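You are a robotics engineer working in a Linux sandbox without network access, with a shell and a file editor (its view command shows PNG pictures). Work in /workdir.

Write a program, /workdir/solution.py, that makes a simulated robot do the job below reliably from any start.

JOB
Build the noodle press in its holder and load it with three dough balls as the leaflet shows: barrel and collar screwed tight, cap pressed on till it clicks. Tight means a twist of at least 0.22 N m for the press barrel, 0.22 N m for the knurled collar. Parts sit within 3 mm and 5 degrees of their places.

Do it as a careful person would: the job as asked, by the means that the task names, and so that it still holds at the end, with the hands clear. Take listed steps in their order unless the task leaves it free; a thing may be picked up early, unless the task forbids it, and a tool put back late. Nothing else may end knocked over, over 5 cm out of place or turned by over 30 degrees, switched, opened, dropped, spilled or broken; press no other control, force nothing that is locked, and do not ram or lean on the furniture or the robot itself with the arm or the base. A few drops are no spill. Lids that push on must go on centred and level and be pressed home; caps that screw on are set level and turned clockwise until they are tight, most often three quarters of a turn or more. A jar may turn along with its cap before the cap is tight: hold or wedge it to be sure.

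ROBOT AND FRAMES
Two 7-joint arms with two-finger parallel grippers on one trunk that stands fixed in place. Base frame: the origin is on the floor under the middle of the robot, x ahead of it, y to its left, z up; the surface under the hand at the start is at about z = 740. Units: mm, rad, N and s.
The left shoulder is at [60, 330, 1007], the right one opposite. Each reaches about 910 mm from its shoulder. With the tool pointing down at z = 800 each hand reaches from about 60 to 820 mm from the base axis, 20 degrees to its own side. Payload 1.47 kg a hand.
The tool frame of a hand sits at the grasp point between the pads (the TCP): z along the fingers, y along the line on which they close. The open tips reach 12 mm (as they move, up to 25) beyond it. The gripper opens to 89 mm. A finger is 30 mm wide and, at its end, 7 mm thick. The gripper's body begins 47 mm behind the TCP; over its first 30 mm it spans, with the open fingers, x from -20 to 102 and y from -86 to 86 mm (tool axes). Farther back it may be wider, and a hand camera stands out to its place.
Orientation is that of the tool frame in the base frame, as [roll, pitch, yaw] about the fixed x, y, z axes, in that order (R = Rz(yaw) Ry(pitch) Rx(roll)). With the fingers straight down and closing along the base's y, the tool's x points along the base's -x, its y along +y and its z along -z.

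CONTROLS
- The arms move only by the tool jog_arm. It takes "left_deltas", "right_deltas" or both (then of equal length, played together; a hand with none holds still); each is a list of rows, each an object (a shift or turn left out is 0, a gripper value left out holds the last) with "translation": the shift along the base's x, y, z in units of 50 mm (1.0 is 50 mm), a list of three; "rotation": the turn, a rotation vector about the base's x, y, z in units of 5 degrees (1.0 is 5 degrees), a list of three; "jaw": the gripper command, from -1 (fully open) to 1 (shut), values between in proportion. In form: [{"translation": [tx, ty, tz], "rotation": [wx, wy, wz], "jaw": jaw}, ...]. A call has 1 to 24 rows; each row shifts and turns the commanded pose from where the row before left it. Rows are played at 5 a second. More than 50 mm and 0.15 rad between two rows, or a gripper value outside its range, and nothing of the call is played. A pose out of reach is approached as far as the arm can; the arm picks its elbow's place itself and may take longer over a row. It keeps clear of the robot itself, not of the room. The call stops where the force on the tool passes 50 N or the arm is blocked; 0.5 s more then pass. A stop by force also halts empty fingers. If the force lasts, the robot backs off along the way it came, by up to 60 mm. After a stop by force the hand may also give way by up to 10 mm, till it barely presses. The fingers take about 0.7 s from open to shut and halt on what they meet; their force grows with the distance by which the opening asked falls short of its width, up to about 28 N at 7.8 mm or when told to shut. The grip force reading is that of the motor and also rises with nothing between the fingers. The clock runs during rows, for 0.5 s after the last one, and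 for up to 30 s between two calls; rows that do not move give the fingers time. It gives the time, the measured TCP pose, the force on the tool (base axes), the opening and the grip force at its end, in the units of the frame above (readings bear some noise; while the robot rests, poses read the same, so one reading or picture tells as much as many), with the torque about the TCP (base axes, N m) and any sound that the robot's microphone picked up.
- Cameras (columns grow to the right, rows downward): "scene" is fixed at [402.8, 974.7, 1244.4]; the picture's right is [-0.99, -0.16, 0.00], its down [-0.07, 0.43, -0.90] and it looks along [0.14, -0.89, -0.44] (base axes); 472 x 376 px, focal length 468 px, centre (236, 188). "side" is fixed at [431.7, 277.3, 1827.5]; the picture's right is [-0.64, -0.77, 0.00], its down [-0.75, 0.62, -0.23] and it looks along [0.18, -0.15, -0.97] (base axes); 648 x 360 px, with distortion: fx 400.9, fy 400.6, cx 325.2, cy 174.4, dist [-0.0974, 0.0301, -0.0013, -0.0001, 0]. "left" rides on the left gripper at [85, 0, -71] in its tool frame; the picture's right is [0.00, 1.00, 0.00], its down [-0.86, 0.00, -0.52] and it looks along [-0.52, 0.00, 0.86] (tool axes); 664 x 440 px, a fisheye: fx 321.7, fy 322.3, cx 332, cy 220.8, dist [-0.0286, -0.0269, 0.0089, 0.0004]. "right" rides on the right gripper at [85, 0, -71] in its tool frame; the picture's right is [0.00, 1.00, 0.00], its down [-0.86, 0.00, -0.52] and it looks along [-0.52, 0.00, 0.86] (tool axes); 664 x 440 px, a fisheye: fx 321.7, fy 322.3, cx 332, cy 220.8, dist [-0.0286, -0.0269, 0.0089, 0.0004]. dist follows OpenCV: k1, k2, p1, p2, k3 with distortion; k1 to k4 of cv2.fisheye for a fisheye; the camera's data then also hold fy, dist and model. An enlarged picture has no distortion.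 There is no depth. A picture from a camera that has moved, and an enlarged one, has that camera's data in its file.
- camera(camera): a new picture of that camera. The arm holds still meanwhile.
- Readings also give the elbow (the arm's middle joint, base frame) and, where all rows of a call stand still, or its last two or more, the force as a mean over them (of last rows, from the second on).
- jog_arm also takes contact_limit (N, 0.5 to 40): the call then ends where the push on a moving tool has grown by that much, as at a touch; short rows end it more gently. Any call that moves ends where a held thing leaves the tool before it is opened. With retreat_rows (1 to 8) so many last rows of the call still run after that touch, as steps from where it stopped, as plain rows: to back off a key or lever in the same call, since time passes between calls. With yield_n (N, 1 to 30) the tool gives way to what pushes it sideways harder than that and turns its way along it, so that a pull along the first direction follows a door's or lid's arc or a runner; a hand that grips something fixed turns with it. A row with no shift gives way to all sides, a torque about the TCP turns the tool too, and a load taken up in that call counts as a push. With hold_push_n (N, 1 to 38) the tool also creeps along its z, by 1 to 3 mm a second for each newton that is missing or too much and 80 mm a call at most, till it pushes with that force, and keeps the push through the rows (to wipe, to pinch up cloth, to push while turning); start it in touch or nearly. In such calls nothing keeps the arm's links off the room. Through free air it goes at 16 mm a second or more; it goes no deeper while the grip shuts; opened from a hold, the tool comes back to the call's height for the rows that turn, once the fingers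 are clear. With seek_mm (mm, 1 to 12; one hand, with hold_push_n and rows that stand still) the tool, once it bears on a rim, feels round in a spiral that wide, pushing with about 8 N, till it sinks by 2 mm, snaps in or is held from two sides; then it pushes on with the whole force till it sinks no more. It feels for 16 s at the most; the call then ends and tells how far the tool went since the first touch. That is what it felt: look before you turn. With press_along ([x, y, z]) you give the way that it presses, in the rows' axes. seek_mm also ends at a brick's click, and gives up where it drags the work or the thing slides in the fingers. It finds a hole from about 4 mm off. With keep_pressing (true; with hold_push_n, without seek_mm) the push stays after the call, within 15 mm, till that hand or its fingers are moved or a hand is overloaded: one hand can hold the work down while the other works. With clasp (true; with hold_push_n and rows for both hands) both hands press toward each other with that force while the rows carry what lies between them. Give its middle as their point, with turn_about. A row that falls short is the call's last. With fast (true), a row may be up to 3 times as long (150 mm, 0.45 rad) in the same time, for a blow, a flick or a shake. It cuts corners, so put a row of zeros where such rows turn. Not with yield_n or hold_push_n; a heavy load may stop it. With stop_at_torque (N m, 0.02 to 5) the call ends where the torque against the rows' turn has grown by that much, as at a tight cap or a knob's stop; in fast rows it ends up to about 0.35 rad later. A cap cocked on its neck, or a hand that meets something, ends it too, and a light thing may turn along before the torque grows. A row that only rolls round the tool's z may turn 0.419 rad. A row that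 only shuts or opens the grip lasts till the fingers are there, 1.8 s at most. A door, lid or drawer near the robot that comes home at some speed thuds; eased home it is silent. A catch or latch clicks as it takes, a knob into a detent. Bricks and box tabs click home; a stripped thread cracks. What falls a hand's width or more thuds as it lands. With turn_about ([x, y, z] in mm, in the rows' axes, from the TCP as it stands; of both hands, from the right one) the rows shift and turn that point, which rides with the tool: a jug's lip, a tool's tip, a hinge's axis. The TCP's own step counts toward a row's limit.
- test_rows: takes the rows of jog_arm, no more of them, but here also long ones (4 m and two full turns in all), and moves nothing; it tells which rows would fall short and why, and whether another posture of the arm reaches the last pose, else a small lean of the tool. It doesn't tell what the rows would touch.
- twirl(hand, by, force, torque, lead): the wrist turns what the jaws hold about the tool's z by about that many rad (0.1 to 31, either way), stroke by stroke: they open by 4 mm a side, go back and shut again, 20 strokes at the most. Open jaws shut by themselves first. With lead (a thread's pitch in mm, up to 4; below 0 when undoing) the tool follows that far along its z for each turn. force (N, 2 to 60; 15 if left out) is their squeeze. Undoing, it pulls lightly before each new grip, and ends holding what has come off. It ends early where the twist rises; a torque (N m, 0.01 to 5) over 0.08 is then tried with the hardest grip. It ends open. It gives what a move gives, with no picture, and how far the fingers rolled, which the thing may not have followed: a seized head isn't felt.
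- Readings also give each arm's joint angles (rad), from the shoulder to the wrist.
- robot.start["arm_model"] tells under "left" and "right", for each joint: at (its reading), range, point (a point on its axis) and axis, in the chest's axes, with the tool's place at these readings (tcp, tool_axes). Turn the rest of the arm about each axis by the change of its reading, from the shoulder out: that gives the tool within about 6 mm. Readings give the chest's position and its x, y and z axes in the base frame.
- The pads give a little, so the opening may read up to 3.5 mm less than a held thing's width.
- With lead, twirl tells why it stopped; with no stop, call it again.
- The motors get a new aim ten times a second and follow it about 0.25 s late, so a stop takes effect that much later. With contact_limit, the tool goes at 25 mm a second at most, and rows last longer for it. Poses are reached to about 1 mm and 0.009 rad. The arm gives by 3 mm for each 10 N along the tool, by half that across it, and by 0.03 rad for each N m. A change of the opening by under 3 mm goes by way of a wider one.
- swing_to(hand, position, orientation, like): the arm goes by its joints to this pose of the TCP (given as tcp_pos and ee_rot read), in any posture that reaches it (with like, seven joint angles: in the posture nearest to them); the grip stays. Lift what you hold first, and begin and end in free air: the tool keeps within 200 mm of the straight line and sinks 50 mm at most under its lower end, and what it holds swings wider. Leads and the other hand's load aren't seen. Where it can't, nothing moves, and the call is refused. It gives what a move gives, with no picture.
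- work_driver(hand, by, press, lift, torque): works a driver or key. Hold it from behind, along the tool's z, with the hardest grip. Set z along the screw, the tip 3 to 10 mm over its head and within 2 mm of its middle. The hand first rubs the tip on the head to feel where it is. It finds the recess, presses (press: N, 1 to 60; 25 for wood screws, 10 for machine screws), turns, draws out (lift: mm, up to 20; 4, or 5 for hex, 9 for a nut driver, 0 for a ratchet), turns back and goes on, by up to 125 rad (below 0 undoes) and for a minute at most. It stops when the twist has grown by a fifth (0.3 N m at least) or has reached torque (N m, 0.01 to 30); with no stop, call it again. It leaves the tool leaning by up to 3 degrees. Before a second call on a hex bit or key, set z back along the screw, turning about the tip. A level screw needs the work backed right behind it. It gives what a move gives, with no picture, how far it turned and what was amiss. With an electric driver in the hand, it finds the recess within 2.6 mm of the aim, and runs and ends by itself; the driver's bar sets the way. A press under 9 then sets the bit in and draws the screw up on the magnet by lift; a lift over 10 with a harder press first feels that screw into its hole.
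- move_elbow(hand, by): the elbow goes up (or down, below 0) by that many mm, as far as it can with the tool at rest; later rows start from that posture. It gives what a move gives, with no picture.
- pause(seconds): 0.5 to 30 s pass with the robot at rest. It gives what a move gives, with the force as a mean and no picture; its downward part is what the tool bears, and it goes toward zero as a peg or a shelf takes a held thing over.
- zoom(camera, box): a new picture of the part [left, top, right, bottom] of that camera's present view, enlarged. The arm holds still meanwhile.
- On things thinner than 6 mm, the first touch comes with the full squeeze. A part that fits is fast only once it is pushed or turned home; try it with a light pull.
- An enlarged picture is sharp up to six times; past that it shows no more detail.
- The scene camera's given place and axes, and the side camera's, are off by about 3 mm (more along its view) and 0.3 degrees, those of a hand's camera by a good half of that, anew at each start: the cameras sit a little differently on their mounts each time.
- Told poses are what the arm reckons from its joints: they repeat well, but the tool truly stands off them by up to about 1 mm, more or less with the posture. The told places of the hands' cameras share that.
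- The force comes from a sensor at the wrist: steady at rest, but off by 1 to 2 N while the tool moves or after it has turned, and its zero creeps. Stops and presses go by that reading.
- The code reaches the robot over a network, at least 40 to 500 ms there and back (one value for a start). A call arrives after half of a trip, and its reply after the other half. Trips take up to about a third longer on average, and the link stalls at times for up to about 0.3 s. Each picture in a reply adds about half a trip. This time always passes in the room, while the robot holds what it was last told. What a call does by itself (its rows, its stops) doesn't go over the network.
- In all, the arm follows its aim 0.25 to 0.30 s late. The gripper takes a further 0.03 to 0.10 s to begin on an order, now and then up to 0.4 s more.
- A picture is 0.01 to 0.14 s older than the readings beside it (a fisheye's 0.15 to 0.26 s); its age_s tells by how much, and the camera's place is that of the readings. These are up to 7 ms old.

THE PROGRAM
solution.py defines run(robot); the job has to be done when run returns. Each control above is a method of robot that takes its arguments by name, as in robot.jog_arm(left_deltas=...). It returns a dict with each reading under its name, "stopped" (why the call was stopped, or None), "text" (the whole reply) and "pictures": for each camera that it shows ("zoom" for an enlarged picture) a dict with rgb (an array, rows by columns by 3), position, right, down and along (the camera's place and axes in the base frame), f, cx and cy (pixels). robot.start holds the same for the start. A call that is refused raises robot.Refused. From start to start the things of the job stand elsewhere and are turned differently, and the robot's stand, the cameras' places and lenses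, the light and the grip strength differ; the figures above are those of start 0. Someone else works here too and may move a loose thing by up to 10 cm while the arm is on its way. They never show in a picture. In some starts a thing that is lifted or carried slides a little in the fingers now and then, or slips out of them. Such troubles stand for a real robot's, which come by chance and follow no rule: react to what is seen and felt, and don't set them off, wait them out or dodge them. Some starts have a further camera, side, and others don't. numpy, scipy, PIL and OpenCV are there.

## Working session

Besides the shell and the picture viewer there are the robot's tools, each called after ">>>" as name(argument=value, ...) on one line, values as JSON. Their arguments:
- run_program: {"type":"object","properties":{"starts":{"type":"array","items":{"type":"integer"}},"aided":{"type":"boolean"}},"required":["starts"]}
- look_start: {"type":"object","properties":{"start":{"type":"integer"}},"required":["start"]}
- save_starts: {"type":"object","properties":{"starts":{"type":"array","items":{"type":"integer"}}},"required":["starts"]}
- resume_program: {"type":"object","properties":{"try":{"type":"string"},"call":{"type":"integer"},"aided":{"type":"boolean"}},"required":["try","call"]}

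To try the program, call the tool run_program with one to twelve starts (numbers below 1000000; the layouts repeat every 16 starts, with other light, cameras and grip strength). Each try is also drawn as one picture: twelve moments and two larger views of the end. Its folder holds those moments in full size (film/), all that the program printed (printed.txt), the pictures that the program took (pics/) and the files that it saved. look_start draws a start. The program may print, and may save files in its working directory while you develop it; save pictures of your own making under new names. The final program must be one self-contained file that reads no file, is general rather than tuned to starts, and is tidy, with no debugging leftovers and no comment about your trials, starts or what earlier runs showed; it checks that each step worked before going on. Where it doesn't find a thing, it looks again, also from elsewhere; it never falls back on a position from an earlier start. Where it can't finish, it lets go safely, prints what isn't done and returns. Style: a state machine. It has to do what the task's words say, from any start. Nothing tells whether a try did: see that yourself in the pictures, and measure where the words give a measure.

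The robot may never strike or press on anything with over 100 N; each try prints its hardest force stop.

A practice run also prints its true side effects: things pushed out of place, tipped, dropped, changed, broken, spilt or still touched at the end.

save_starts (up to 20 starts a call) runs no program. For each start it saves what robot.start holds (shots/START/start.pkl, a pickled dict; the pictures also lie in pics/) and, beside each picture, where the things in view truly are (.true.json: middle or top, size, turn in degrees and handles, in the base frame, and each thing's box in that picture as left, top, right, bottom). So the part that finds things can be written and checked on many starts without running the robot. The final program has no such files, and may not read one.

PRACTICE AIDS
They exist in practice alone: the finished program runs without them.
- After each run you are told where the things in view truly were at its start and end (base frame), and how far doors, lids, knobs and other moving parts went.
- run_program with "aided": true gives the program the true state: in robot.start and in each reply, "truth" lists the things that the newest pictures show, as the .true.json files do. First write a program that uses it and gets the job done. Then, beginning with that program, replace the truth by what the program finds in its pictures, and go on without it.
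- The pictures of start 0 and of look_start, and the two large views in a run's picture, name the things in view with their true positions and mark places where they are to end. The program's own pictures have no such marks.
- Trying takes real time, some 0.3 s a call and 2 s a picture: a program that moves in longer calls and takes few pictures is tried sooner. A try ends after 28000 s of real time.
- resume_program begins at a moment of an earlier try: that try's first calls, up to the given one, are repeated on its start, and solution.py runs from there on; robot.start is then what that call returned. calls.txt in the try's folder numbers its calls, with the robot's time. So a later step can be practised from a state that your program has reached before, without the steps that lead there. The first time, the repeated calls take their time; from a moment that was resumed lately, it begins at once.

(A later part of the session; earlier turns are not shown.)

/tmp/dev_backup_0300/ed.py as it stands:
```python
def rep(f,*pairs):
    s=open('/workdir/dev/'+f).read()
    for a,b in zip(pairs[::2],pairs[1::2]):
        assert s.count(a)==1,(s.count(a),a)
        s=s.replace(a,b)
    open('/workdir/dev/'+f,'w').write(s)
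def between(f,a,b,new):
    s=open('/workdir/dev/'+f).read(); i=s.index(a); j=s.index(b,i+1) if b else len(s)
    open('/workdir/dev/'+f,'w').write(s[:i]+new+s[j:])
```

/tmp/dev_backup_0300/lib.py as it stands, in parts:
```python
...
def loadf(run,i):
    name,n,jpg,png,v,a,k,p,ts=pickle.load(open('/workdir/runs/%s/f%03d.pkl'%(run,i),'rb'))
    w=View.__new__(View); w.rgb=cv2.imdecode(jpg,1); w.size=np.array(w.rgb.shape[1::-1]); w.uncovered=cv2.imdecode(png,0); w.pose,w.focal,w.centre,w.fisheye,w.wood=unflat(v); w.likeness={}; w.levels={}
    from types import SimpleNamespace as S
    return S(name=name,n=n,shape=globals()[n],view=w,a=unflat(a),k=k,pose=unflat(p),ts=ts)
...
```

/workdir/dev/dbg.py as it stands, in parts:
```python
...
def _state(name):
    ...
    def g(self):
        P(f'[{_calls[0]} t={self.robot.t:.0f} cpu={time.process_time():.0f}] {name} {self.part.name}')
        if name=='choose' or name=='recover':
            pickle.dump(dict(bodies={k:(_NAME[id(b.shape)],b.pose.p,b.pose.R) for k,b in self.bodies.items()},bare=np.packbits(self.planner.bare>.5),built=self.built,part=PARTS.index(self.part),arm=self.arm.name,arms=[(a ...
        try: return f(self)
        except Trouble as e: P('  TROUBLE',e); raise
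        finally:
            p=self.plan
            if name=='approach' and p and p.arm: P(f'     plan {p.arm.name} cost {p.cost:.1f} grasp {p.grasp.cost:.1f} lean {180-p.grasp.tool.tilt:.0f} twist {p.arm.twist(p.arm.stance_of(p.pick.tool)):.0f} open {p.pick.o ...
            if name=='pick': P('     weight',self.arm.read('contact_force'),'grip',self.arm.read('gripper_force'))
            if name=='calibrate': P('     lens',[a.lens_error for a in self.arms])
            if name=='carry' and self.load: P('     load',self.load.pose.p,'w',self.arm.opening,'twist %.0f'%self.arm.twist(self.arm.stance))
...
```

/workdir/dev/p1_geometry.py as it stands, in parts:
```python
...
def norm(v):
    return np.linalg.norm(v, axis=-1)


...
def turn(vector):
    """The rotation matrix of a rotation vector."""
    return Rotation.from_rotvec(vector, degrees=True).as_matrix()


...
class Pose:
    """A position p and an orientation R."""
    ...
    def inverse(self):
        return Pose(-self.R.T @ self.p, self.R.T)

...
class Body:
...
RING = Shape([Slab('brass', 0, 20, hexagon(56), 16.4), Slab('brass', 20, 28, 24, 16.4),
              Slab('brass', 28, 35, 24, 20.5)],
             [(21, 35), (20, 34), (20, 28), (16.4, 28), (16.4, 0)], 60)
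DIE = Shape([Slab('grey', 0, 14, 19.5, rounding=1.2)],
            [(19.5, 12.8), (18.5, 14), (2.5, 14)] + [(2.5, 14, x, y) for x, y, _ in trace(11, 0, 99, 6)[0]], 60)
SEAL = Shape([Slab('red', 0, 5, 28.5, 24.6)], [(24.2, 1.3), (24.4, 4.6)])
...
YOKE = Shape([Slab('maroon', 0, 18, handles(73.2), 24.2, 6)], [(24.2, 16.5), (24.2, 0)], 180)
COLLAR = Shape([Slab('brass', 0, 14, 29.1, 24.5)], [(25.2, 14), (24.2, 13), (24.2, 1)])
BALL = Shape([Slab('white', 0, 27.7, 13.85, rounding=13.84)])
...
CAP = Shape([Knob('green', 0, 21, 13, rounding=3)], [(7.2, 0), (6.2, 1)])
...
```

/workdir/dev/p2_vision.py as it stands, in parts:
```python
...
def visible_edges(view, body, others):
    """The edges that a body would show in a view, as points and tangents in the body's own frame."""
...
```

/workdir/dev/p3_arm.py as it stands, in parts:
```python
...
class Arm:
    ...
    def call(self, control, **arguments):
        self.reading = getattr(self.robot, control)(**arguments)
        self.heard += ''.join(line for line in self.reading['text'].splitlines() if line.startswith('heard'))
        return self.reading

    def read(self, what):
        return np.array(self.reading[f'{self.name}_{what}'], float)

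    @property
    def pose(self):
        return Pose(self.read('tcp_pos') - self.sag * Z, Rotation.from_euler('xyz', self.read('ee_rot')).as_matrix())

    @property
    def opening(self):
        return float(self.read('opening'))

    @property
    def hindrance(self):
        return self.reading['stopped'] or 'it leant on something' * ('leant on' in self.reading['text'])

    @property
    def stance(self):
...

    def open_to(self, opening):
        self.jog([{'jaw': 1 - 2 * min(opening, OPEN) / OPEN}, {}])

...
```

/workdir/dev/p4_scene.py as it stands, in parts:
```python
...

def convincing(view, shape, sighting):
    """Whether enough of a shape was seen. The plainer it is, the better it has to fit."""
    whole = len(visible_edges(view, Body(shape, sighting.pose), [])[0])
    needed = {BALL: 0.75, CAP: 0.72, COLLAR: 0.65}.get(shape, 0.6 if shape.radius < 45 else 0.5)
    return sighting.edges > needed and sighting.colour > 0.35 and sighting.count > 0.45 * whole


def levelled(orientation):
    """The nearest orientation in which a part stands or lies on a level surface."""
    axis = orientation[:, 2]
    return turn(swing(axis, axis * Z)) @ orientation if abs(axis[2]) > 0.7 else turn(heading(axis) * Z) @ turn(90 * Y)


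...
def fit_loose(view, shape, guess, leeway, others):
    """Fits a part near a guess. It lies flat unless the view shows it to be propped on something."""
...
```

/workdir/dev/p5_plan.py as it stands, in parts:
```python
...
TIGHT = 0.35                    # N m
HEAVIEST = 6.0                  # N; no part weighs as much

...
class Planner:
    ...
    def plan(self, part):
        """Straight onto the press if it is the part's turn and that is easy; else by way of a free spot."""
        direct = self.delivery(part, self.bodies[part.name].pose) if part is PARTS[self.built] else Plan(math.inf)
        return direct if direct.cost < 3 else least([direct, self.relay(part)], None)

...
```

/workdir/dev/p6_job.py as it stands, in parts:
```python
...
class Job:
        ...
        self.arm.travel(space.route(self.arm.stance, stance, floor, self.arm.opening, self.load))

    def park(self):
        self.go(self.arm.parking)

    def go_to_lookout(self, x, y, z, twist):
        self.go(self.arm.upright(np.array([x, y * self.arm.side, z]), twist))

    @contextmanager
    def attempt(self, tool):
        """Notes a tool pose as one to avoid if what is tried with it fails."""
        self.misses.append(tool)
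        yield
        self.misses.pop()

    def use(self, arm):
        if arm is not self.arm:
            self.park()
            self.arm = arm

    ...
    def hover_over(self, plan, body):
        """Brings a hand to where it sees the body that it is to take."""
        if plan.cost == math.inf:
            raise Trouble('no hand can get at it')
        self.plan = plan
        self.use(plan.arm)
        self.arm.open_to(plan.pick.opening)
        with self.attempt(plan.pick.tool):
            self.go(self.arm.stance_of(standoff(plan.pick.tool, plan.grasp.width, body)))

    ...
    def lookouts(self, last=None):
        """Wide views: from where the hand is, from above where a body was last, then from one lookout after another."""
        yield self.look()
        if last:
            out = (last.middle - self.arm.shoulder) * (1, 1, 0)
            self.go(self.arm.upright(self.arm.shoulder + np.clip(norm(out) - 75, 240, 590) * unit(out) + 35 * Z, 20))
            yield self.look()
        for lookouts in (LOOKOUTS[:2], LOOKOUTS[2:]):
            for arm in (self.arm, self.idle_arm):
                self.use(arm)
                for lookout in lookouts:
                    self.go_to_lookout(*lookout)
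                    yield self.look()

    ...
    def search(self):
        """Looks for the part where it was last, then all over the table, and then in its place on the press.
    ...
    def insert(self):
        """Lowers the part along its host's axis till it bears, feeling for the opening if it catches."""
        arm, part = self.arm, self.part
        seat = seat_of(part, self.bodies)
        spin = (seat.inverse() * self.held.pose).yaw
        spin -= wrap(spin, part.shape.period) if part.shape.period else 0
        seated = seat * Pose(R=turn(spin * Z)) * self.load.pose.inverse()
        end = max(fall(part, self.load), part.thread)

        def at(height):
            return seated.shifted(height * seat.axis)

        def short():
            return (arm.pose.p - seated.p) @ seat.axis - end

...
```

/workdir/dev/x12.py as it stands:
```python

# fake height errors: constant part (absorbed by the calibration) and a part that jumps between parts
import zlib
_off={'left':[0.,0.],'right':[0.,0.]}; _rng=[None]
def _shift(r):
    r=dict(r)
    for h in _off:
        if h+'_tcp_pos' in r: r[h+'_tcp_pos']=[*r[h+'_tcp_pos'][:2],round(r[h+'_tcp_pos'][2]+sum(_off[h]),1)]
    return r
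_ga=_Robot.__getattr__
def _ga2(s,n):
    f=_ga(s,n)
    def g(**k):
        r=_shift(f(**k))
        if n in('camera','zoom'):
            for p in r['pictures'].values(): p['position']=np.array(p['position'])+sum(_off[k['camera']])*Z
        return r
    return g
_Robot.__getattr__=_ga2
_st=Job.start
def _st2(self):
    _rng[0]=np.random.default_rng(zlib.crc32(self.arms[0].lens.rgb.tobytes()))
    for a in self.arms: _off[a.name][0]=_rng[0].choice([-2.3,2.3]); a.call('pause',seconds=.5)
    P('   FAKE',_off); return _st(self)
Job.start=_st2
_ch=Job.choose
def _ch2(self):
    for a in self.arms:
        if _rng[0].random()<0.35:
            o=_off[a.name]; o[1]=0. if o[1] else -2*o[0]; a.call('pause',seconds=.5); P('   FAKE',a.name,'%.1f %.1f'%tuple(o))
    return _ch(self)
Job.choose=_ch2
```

```bash
cd /workdir/dev; head -12 ../runs/053_start63/printed.txt | cut -c1-200; grep -B8 -A6 "out of reach" ../runs/051_start61/out.txt | cut -c1-220
```

```text
here t 861.9 [595.9  19.3 976. ] q [ 3.06 -1.11 -1.63  1.09 -1.13  1.72 -0.51] el [ 327. -298. 1135.] []
[-0.67 -0.83  0.09  2.43  0.07  1.54 -2.71]
elbow t 864.4 [595.9  19.3 976. ] q [ 3.06 -1.11 -1.63  1.09 -1.13  1.72 -0.51] el [ 327. -298. 1135.] ['ar as the arm can: row 1']
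creep t 865.8 [596.4  17.8 981. ] q [ 3.05 -1.1  -1.62  1.09 -1.12  1.72 -0.5 ] el [ 326. -301. 1137.] ['ar as the arm can: row 2 (row 2: joint 1 at its end (1 is at the shoulder); short by 5.0 mm and
go t 866.9 [597.   15.8 986.5] q [ 3.06 -1.09 -1.62  1.08 -1.11  1.73 -0.48] el [ 325. -300. 1139.] ['ar as the arm can: row 1 (row 1: joint 1 at its end (1 is at the shoulder); short by 17.0 mm and 0
elbow t 868.1 [597.1  16.  986.5] q [ 3.06 -1.09 -1.62  1.08 -1.11  1.73 -0.48] el [ 325. -300. 1139.] ['ar as the arm can: row 1']
go t 869.3 [597.8  13.8 991.5] q [ 3.06 -1.09 -1.62  1.07 -1.11  1.74 -0.46] el [ 324. -299. 1141.] ['ar as the arm can: row 1 (row 1: joint 1 at its end (1 is at the shoulder); short by 16.0 mm and 0
go t 871.8 [ 649.1 -198.9 1060.6] q [ 2.67 -0.94 -1.61  1.06 -0.99  1.83 -0.08] el [ 296. -391. 1178.] []
go t 875.0 [ 610.4 -319.9  901.2] q [ 2.11 -1.09 -1.59  1.73 -1.09  1.48  0.13] el [ 238. -527. 1142.] []
go t 877.9 [ 609.7 -320.2 1059.2] q [ 2.2  -0.9  -1.46  1.39 -0.92  1.77  0.02] el [ 236. -481. 1194.] []
go t 881.2 [ 597.   -24.3 1059.6] q [ 3.06 -0.98 -1.62  0.94 -1.06  1.88 -0.1 ] el [ 308. -296. 1168.] ['ar as the arm can: row 11 (row 11: joint 1 at its end (1 is at the shoulder); short by 16.0 mm 
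elbow t 882.5 [ 597.3  -24.8 1059.7] q [ 3.06 -0.95 -1.67  0.94 -1.    1.85 -0.11] el [ 305. -297. 1173.] ['ar as the arm can: row 1']
[347 t=799 cpu=95] pick bar
     weight [-0.7  0.1 -1.3] grip 27.7
[355 t=812 cpu=95] carry bar
     #99 refine BAR [ 533.0   75.5 1007.4] tilt 0.5 yaw 90.5 e 0.86 c 0.66 err [ 0.0 -0.5  6.4] true tilt 0 yaw -89.0
     #100 fit_freely BAR [ 533.0   75.5 1007.3] tilt 1.2 yaw 90.4 e 0.89 c 0.66 err [-0.0 -0.5  6.3] true tilt 0 yaw -89.0
     #101 fit_peg_ PEG [595.6 120.1 928.4] tilt 3.4 yaw 90.1 e 0.61 c 0.67 err [ 0.6 -0.9 -0.6] true tilt 2 yaw 9.0
     load [-8.8 -0.1 25.5] w 51.8 twist 126
[358 t=818 cpu=98] insert bar
     360 jog_arm {'contact_limit': 6.0} [597.4, 123.6, 1017.6] F [0.0, 0.3, -1.1] w 51.8 right hand out of reach, approached as far as the arm can: row 1 (row 1: joint 3 at its end (1 is at the shoulder); short by 5.0 mm
  TROUBLE the right arm fell short of its aim
[360 t=826 cpu=98] recover bar
[361 t=827 cpu=98] carry bar
     load [-8.8 -0.1 25.5] w 51.8 twist 126
[361 t=827 cpu=98] set_aside bar
     364 jog_arm {'contact_limit': 3} [450.6, 162.4, 772.1] F [0.3, 0.1, 0.4] w 51.8 touch
```

```bash
cd /workdir/runs; for f in 0{36,44,51}_*/out.txt; do echo -n "${f%/out.txt} "; awk '/\] accept collar/{printf "| "} /\] accept dough ball 1/{exit} /\] square/{getline n; k=split(n,a," "); printf "%s ",a[k]}' $f; echo; done | paste - - -; grep -h -A3 "insert yoke" 0{44,51}_*/out.txt | grep "refine\|touch" | awk '{$1=$1};1' | sed 's/jog_arm//;s/{.*}//' | paste - - | cut -c1-200 | head -30
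```

```text
036_start39 | 89.0 	036_start40 | -92.0 	036_start41 | -90.0 
036_start42 | -93.0 	036_start43 | -89.0 	036_start44 | -88.0 
036_start45 | -91.0 	044_start46 90.0 | 86.0 89.0 	044_start47 -90.0 | -92.0 
044_start48 90.0 | 89.0 	044_start49 -90.0 | -92.0 	044_start50 
044_start51 -90.0 | -91.0 	044_start52 -90.0 | -90.0 	044_start53 -90.0 | -91.0 
044_start54 -90.0 | -91.0 	044_start55 90.0 | 85.0 88.0 	044_start56 -90.0 | -91.0 
044_start57 -90.0 | -90.0 	051_start58 -90.0 -90.0 -90.0 | -91.0 	051_start59 -90.0 | -91.0 
051_start60 -91.0 | -95.0 -94.0 	051_start61 -90.0 | -90.0 	051_start62 -90.0 | -94.0 -93.0 
051_start63 -90.0 | -93.0 -91.0 		
293   [645.1, -29.4, 924.4] F [0.2, 0.1, -1.3] w 72.0 touch	#78 refine YOKE [645.6 -29.1 915.5] tilt 1.3 yaw -89.9 e 0.78 c 0.81 err [0.6 0.9 1.5] true tilt 1 yaw 90.0
208   [595.2, 21.2, 890.0] F [0.0, 0.3, -0.1] w 72.0 touch	221   [646.6, 123.3, 890.8] F [-0.8, 0.2, -0.1] w 72.2 touch
206   [595.9, 21.5, 924.3] F [-0.2, 0.1, -1.4] w 72.0 touch	#65 refine YOKE [595.8 21.3 913.7] tilt 0.4 yaw 89.9 e 0.76 c 0.74 err [-0.2 1.3 0.7] true tilt 0 yaw -90.0
200   [595.9, -132.9, 926.9] F [-0.7, 0.8, -1.8] w 72.0 touch	#53 refine YOKE [ 596.0 -129.6 913.8] tilt 0.4 yaw 89.5 e 0.83 c 0.93 err [1.0 1.4 0.8] true tilt 0 yaw -91.0
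214   [596.2, -131.0, 926.8] F [-1.0, 0.8, -1.7] w 72.0 touch	#60 refine YOKE [ 596.3 -129.3 913.7] tilt 0.7 yaw 89.6 e 0.87 c 0.91 err [ 0.3 0.7 -0.3] true tilt 1 yaw -90.0
209   [645.4, 71.7, 890.1] F [0.3, -0.3, 0.1] w 71.9 touch	195   [594.8, -28.5, 912.9] F [-0.2, 1.3, -0.6] w 71.8 touch
#54 refine YOKE [596.4 -30.0 904.0] tilt 0.8 yaw 88.5 e 0.47 c 0.67 err [1.4 2.0 2.0] true tilt 8 yaw -90.0	204   [595.0, -26.0, 890.2] F [-0.1, 0.1, -0.1] w 71.8 touch
267   [645.2, 120.9, 890.3] F [0.1, 0.8, -0.1] w 72.2 touch	197   [596.1, 120.1, 928.8] F [-0.8, 0.3, 0.0] w 71.9 touch
#57 refine YOKE [596.2 121.5 915.3] tilt 0.4 yaw 90.0 e 0.79 c 0.71 err [0.2 1.5 0.3] true tilt 0 yaw 90.0	223   [645.0, 170.3, 890.0] F [-0.1, 0.1, 0.1] w 72.0 touch
270   [694.3, 119.3, 928.8] F [0.3, 0.1, -1.6] w 71.9 touch	#68 refine YOKE [694.9 118.5 914.0] tilt 3.4 yaw 90.1 e 0.66 c 0.76 err [ 0.9 -0.5 2.0] true tilt 4 yaw -90.0
282   [694.8, 122.1, 896.5] F [0.2, 0.0, 0.4] w 71.9 touch	360   [594.7, 19.4, 892.9] F [-0.3, 1.1, 0.2] w 72.0 touch
262   [595.9, 69.2, 894.2] F [-0.6, 0.2, -0.1] w 72.0 touch	260   [594.1, -32.1, 924.1] F [0.1, -0.2, -1.1] w 72.0 touch
#73 refine YOKE [594.4 -32.8 914.0] tilt 2.0 yaw 90.1 e 0.68 c 0.85 err [0.4 0.2 0.0] true tilt 3 yaw -90.0	271   [594.9, -30.3, 923.3] F [-0.1, 0.1, -1.1] w 72.0 touch
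#78 refine YOKE [595.1 -31.8 912.5] tilt 1.9 yaw 89.4 e 0.77 c 0.91 err [ 0.1 -0.8 -1.5] true tilt 2 yaw -90.0	302   [594.6, -28.8, 927.7] F [0.1, 0.3, -1.3] w 72.0 touch
#88 refine YOKE [595.1 -29.2 914.0] tilt 0.5 yaw 89.7 e 0.75 c 0.81 err [ 0.1 -0.2 0.0] true tilt 0 yaw -91.0	207   [595.7, 120.1, 923.7] F [0.1, 0.1, -1.1] w 72.0 touch
#60 refine YOKE [595.1 119.7 915.5] tilt 1.5 yaw 90.2 e 0.76 c 0.77 err [-0.9 0.7 1.5] true tilt 1 yaw -90.0	265   [645.7, -30.2, 922.9] F [-0.5, 0.9, -0.6] w 72.0 touch
#66 refine YOKE [645.8 -30.3 914.4] tilt 1.5 yaw 90.1 e 0.75 c 0.89 err [-0.2 0.7 0.4] true tilt 1 yaw -90.0	279   [645.4, -25.2, 921.0] F [-0.7, 0.3, -1.6] w 72.0 touch
#73 refine YOKE [645.4 -30.1 913.5] tilt 1.1 yaw 89.5 e 0.82 c 0.91 err [ 0.4 -0.1 0.5] true tilt 0 yaw -91.0	241   [595.1, 21.2, 901.8] F [0.0, 1.4, -1.4] w 72.0 touch
#76 refine YOKE [596.0 22.0 891.4] tilt 0.4 yaw 88.2 e 0.55 c 0.72 err [1.0 3.0 2.4] true tilt 5 yaw -90.0	253   [595.8, 23.3, 892.8] F [-0.6, 0.3, 0.5] w 72.0 touch
```

```bash
cd /workdir/dev
python3 - <<'E'
from ed import *
between('p4_scene.py',"def convincing(","def levelled(",'''def convincing(view, shape, sighting):
    """Whether enough of a shape was seen. A plain one has to fit better; a good fit makes up for colours in shade."""
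    whole = len(visible_edges(view, Body(shape, sighting.pose), [])[0])
    margin = sighting.edges - {BALL: 0.75, CAP: 0.72, COLLAR: 0.65}.get(shape, 0.6 if shape.radius < 45 else 0.5)
    return margin > 0 and sighting.colour + 2.5 * margin > 0.4 and sighting.count > 0.45 * whole


''')
rep('p3_arm.py',"""    def open_to(self, opening):""","""    def swing_round(self):
        \"\"\"Takes the present tool pose anew, with the shoulder in the middle of its range.\"\"\"
        self.call('swing_to', hand=self.name, position=list(self.read('tcp_pos')),
                  orientation=list(self.read('ee_rot')), like=[0, 0.4, 0, *self.read('joint angles')[3:]])

    def open_to(self, opening):""","""    @property
    def stance(self):""","""    @property
    def wound_up(self):
        return np.abs(self.read('joint angles')[[0, 2]]).max() > math.radians(75)

    @property
    def stance(self):""")
rep('p6_job.py',"""    @contextmanager
    def attempt""","""    def unwind(self):
        \"\"\"Swings the shoulder back, high in free air, if it has drifted toward the ends of its joints.\"\"\"
        if self.arm.wound_up:
            self.go_to_lookout(580, 250, 1100, 150)
            with suppress(self.robot.Refused):
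                self.arm.swing_round()

    @contextmanager
    def attempt""","""        self.use(plan.arm)
""","""        self.use(plan.arm)
        self.unwind()
""","""            self.use(arm)
            holder = self.bodies['holder']
""","""            self.use(arm)
            self.unwind()
            holder = self.bodies['holder']
""","""        seated = seat * Pose(R=turn(spin * Z)) * self.load.pose.inverse()""","""        seated = seat * Pose(R=turn((spin + DRAG * (part.shape is YOKE)) * Z)) * self.load.pose.inverse()""")
rep('p5_plan.py',"""HEAVIEST =""","""DRAG = 1.5                      # how far the yoke turns along as the collar gets tight
HEAVIEST =""")
rep('dbg.py',"{name} {self.part.name}')","{name} {self.part.name}',*(['q',self.arm.name[0],self.arm.read('joint angles')[:3]] if name in('pick','insert','accept','survey') else []))")
E
awk 'length>120' p*.py; ./build.sh dbg.py x12.py; grep -h "fit_loose" ../runs/0{3,4,5}*/out.txt | python3 -c "
import sys,re,collections,numpy as np
for l in sys.stdin:
    m=re.search(r'fit_loose (\w+) .* e ([\d.]+) c ([\d.]+)(?: err \[(.*?)\])?',l)
    e,c=float(m[2]),float(m[3]); g=e-dict(BALL=.75,CAP=.72,COLLAR=.65,RING=.6,DIE=.6,SEAL=.6).get(m[1],.5)
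    true=m[4] and np.linalg.norm([float(x) for x in m[4].split()])<9
    if g>0 and (c>.35)!=(c+2.5*g>.4) and not(true and c<=.35): print(l.strip()[:130])
"
```

```text
#140 fit_loose COLLAR [683.1   6.3 769.1] tilt 90.0 yaw 163.6 e 0.94 c 0.00 err [228.1  54.3  22.1] true tilt 0 yaw -114.0
#174 fit_loose COLLAR [683.5   5.9 769.1] tilt 90.0 yaw 163.7 e 0.94 c 0.00 err [228.5  53.9  22.1] true tilt 0 yaw -114.0
```

```bash
cd /workdir/dev; r=$(grep -l "#140 fit_loose COLLAR \[683.1" ../runs/*/out.txt); echo $r; python3 - $r <<'E'
from lib import *
import sys
F=loadf(sys.argv[1].split('/')[2],140); s=fit_loose(F.view,F.shape,*F.a); print(s.edges,s.colour,s.count,convincing(F.view,F.shape,s))
E
```

```text
../runs/035_start27/out.txt
0.939648806691272 0.0 15 False
```

>>> run_program(starts=[60,63,64,65,66,67], aided=true)

```text
start 60: the program ran to its end; ended at 872 s after 390 calls; force stops 0; side effects: none; picture: runs/054_start60/film.png
truly, at the start (base frame, mm): six-sided die ring middle [430.0, 173.0, 757.0], turned -123.0 degrees; seven-hole die middle [471.0, -15.0, 747.0], turned 89.0 degrees; rubber seal middle [530.0, 147.0, 742.0], turned 113.0 degrees; dark handle yoke middle [717.0, 155.0, 749.0], turned -90.0 degrees; stiff dough ball middle [498.0, -376.0, 754.0], turned 19.0 degrees; stiff dough ball middle [535.0, 70.0, 754.0], turned 171.0 degrees; stiff dough ball middle [479.0, -70.0, 754.0], turned 155.0 degrees; plunger peg middle [587.0, -282.0, 792.0], turned 117.0 degrees; pale plunger bar middle [727.0, -186.0, 748.0], turned 81.0 degrees; press barrel middle [493.0, 302.0, 803.0], turned 124.0 degrees; knurled collar middle [400.0, -211.0, 747.0], turned 12.0 degrees; plunger cap middle [611.0, -214.0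, 750.0], turned -168.0 degrees
truly, at the end (base frame, mm): six-sided die ring middle [595.0, -30.0, 771.0], turned -149.0 degrees; seven-hole die middle [595.0, -30.0, 789.0], turned 91.0 degrees; rubber seal middle [595.0, -30.0, 776.0], turned 82.0 degrees; dark handle yoke middle [595.0, -30.0, 880.0], turned -90.0 degrees; stiff dough ball middle [597.0, -34.0, 836.0], turned 4.0 degrees; stiff dough ball middle [595.0, -25.0, 810.0], turned 143.0 degrees; stiff dough ball middle [593.0, -26.0, 862.0], turned -162.0 degrees; plunger peg middle [596.0, -32.0, 928.0], turned 147.0 degrees; pale plunger bar middle [597.0, -32.0, 959.0], turned 89.0 degrees; press barrel middle [595.0, -30.0, 842.0], turned 72.0 degrees; knurled collar middle [595.0, -30.0, 896.0], turned -103.0 degrees; plunger cap middle [597.0, -34.0, 978.0], turned -18.0 degrees
yoke: it has slid in the fingers
The press is built and loaded.

start 63: the program ran to its end; ended at 1169 s after 442 calls; force stops 0; side effects: none; picture: runs/054_start63/film.png
truly, at the start (base frame, mm): six-sided die ring middle [454.0, 160.0, 757.0], turned -7.0 degrees; seven-hole die middle [529.0, 388.0, 747.0], turned 154.0 degrees; rubber seal middle [533.0, 264.0, 742.0], turned 77.0 degrees; dark handle yoke middle [737.0, 193.0, 749.0], turned -90.0 degrees; stiff dough ball middle [498.0, 41.0, 754.0], turned 180.0 degrees; stiff dough ball middle [625.0, -200.0, 754.0], turned 153.0 degrees; stiff dough ball middle [594.0, -147.0, 754.0], turned 11.0 degrees; plunger peg middle [462.0, -134.0, 792.0], turned -19.0 degrees; pale plunger bar middle [743.0, -148.0, 748.0], turned -91.0 degrees; press barrel middle [571.0, 174.0, 803.0], turned -132.0 degrees; knurled collar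 middle [410.0, 1.0, 747.0], turned 2.0 degrees; plunger cap middle [654.0, -252.0, 750.0], turned 30.0 degrees
truly, at the end (base frame, mm): six-sided die ring middle [595.0, 21.0, 771.0], turned -29.0 degrees; seven-hole die middle [595.0, 20.0, 789.0], turned 28.0 degrees; rubber seal middle [595.0, 20.0, 776.0], turned 28.0 degrees; dark handle yoke middle [595.0, 20.0, 880.0], turned -91.0 degrees; stiff dough ball middle [592.0, 17.0, 836.0], turned 175.0 degrees; stiff dough ball middle [598.0, 24.0, 862.0], turned -41.0 degrees; stiff dough ball middle [599.0, 24.0, 810.0], turned 168.0 degrees; plunger peg middle [593.0, 20.0, 928.0], turned -4.0 degrees; pale plunger bar middle [592.0, 18.0, 959.0], turned -90.0 degrees; press barrel middle [595.0, 21.0, 842.0], turned -158.0 degrees; knurled collar middle [595.0, 21.0, 896.0], turned -13.0 degrees; plunger cap middle [591.0, 18.0, 977.0], turned 149.0 degrees; purple lined steaming tray middle [580.0, -495.0, 765.0], turned -96.0 degrees
The press is built and loaded.

start 64: the program ran to its end; ended at 1121 s after 517 calls; force stops 0; side effects: none; picture: runs/054_start64/film.png
truly, at the start (base frame, mm): six-sided die ring middle [510.0, 435.0, 757.0], turned 161.0 degrees; seven-hole die middle [494.0, 349.0, 747.0], turned -22.0 degrees; rubber seal middle [610.0, 256.0, 742.0], turned 73.0 degrees; dark handle yoke middle [779.0, 342.0, 749.0], turned -95.0 degrees; stiff dough ball middle [498.0, 205.0, 754.0], turned 47.0 degrees; stiff dough ball middle [658.0, -8.0, 754.0], turned -22.0 degrees; stiff dough ball middle [624.0, -241.0, 754.0], turned 53.0 degrees; plunger peg middle [581.0, 16.0, 792.0], turned 62.0 degrees; pale plunger bar middle [764.0, -105.0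, 748.0], turned -93.0 degrees; press barrel middle [512.0, 76.0, 803.0], turned 90.0 degrees; knurled collar middle [675.0, -115.0, 747.0], turned -86.0 degrees; plunger cap middle [466.0, -20.0, 750.0], turned -102.0 degrees; steamer stand middle [645.0, -630.0, 814.0], turned -90.0 degrees; purple lined steaming tray middle [630.0, -395.0, 765.0], turned -96.0 degrees
truly, at the end (base frame, mm): six-sided die ring middle [645.0, 120.0, 771.0], turned 151.0 degrees; seven-hole die middle [645.0, 120.0, 789.0], turned 32.0 degrees; rubber seal middle [646.0, 120.0, 776.0], turned 147.0 degrees; dark handle yoke middle [645.0, 119.0, 880.0], turned -90.0 degrees; stiff dough ball middle [646.0, 125.0, 836.0], turned -93.0 degrees; stiff dough ball middle [644.0, 116.0, 810.0], turned 40.0 degrees; stiff dough ball middle [644.0, 116.0, 862.0], turned 175.0 degrees; plunger peg middle [646.0, 122.0, 928.0], turned 153.0 degrees; pale plunger bar middle [648.0, 124.0, 959.0], turned -90.0 degrees; press barrel middle [645.0, 120.0, 842.0], turned 66.0 degrees; knurled collar middle [645.0, 120.0, 896.0], turned 51.0 degrees; plunger cap middle [648.0, 124.0, 978.0], turned -12.0 degrees
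yoke: it is not properly between the fingers, which are 58 mm apart
dough ball 2: it is not seen in its place
The press is built and loaded.

start 65: the program ran to its end; ended at 1140 s after 527 calls; force stops 0; side effects: none; picture: runs/054_start65/film.png
truly, at the start (base frame, mm): six-sided die ring middle [534.0, 165.0, 757.0], turned -76.0 degrees; seven-hole die middle [395.0, 282.0, 747.0], turned -122.0 degrees; rubber seal middle [551.0, 291.0, 742.0], turned 99.0 degrees; dark handle yoke middle [731.0, 168.0, 749.0], turned -95.0 degrees; stiff dough ball middle [508.0, 2.0, 754.0], turned 19.0 degrees; stiff dough ball middle [574.0, -108.0, 754.0], turned -49.0 degrees; stiff dough ball middle [600.0, -236.0, 754.0], turned 168.0 degrees; plunger peg middle [460.0, -71.0, 792.0], turned -15.0 degrees; pale plunger bar middle [715.0, -173.0, 748.0], turned -91.0 degrees; press barrel middle [409.0, 52.0, 803.0], turned -15.0 degrees; knurled collar middle [415.0, -150.0, 747.0], turned 91.0 degrees; plunger cap middle [590.0, -316.0, 750.0], turned 12.0 degrees; purple lined steaming tray middle [580.0, -495.0, 765.0], turned -96.0 degrees; white noodle nest middle [745.0, -416.0, 749.0], turned -150.0 degrees
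truly, at the end (base frame, mm): six-sided die ring middle [595.0, 20.0, 771.0], turned 92.0 degrees; seven-hole die middle [594.0, 20.0, 789.0], turned -148.0 degrees; rubber seal middle [594.0, 20.0, 776.0], turned 125.0 degrees; dark handle yoke middle [595.0, 20.0, 880.0], turned 92.0 degrees; stiff dough ball middle [594.0, 16.0, 810.0], turned 61.0 degrees; stiff dough ball middle [596.0, 25.0, 836.0], turned 13.0 degrees; stiff dough ball middle [594.0, 16.0, 862.0], turned 54.0 degrees; plunger peg middle [596.0, 22.0, 928.0], turned -19.0 degrees; pale plunger bar middle [598.0, 23.0, 959.0], turned -90.0 degrees; press barrel middle [595.0, 20.0, 842.0], turned -16.0 degrees; knurled collar middle [595.0, 20.0, 896.0], turned 143.0 degrees; plunger cap middle [598.0, 24.0, 978.0], turned 109.0 degrees; purple lined steaming tray middle [580.0, -495.0, 765.0], turned -96.0 degrees
die ring: the right arm stopped on its way: stopped in row 12 (right hand): the held thing left the tool; the commanded pose is now the measured one
die ring: the left arm has no free way
barrel: it is not properly between the fingers, which are 47 mm apart
yoke: the fingers met something on the way down
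yoke: it has slid in the fingers
The press is built and loaded.

start 66: the program ran to its end; ended at 1061 s after 438 calls; force stops 0; side effects: none; picture: runs/054_start66/film.png
truly, at the start (base frame, mm): six-sided die ring middle [544.0, 260.0, 757.0], turned -103.0 degrees; seven-hole die middle [564.0, 183.0, 747.0], turned -63.0 degrees; rubber seal middle [588.0, 400.0, 742.0], turned 96.0 degrees; dark handle yoke middle [769.0, 278.0, 749.0], turned -90.0 degrees; stiff dough ball middle [631.0, -96.0, 754.0], turned -165.0 degrees; stiff dough ball middle [465.0, 112.0, 754.0], turned -91.0 degrees; stiff dough ball middle [474.0, 18.0, 754.0], turned 141.0 degrees; plunger peg middle [534.0, 49.0, 792.0], turned -24.0 degrees; pale plunger bar middle [766.0, -65.0, 748.0], turned -98.0 degrees; press barrel middle [498.0, 455.0, 803.0], turned 132.0 degrees; knurled collar middle [400.0, 52.0, 747.0], turned 11.0 degrees; plunger cap middle [393.0, -59.0, 750.0], turned -34.0 degrees
truly, at the end (base frame, mm): six-sided die ring middle [645.0, 120.0, 771.0], turned -88.0 degrees; seven-hole die middle [645.0, 119.0, 789.0], turned -90.0 degrees; rubber seal middle [645.0, 120.0, 776.0], turned 97.0 degrees; dark handle yoke middle [645.0, 120.0, 880.0], turned -90.0 degrees; stiff dough ball middle [646.0, 124.0, 810.0], turned 126.0 degrees; stiff dough ball middle [647.0, 124.0, 862.0], turned 12.0 degrees; stiff dough ball middle [643.0, 115.0, 836.0], turned 140.0 degrees; plunger peg middle [644.0, 118.0, 928.0], turned 53.0 degrees; pale plunger bar middle [644.0, 116.0, 959.0], turned -90.0 degrees; press barrel middle [645.0, 120.0, 842.0], turned 93.0 degrees; knurled collar middle [645.0, 120.0, 896.0], turned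 14.0 degrees; plunger cap middle [643.0, 115.0, 977.0], turned -5.0 degrees
yoke: it has slid in the fingers
yoke: it has slid in the fingers
The press is built and loaded.

start 67: the program ran to its end; ended at 1013 s after 441 calls; force stops 0; side effects: none; picture: runs/054_start67/film.png
truly, at the start (base frame, mm): six-sided die ring middle [453.0, 12.0, 757.0], turned 1.0 degrees; seven-hole die middle [551.0, 85.0, 747.0], turned -159.0 degrees; rubber seal middle [625.0, 135.0, 752.0], turned 90.0 degrees; dark handle yoke middle [722.0, 86.0, 749.0], turned -96.0 degrees; stiff dough ball middle [635.0, -482.0, 754.0], turned 174.0 degrees; stiff dough ball middle [636.0, -236.0, 754.0], turned 51.0 degrees; stiff dough ball middle [522.0, -201.0, 754.0], turned 50.0 degrees; plunger peg middle [345.0, -316.0, 792.0], turned 71.0 degrees; pale plunger bar middle [718.0, -272.0, 748.0], turned -85.0 degrees; press barrel middle [528.0, 217.0, 803.0], turned -44.0 degrees; knurled collar middle [427.0, -188.0, 747.0], turned -32.0 degrees; plunger cap middle [640.0, -334.0, 750.0], turned -97.0 degrees
truly, at the end (base frame, mm): six-sided die ring middle [596.0, -130.0, 771.0], turned -30.0 degrees; seven-hole die middle [595.0, -130.0, 789.0], turned -150.0 degrees; rubber seal middle [595.0, -130.0, 776.0], turned 55.0 degrees; dark handle yoke middle [595.0, -130.0, 880.0], turned -92.0 degrees; stiff dough ball middle [597.0, -134.0, 862.0], turned 53.0 degrees; stiff dough ball middle [595.0, -125.0, 836.0], turned 168.0 degrees; stiff dough ball middle [595.0, -134.0, 810.0], turned 79.0 degrees; plunger peg middle [596.0, -127.0, 928.0], turned 87.0 degrees; pale plunger bar middle [596.0, -126.0, 959.0], turned -90.0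 degrees; press barrel middle [596.0, -130.0, 842.0], turned -69.0 degrees; knurled collar middle [596.0, -130.0, 896.0], turned -64.0 degrees; plunger cap middle [596.0, -124.0, 978.0], turned 8.0 degrees
die ring: it is not properly between the fingers, which are 0 mm apart
yoke: it has slid in the fingers
The press is built and loaded.
```

```bash
cd /workdir/dev; cat build.sh; ./build.sh; wc -l ../solution.py; ls ../runs | tail -8
```

```text
#!/bin/sh
cd /workdir/dev; cat p[0-9]_*.py "$@" > ../solution.py; python3 -m py_compile ../solution.py; rm -rf ../__pycache__
1954 ../solution.py
052_start63
053_start63
054_start60
054_start63
054_start64
054_start65
054_start66
054_start67
```

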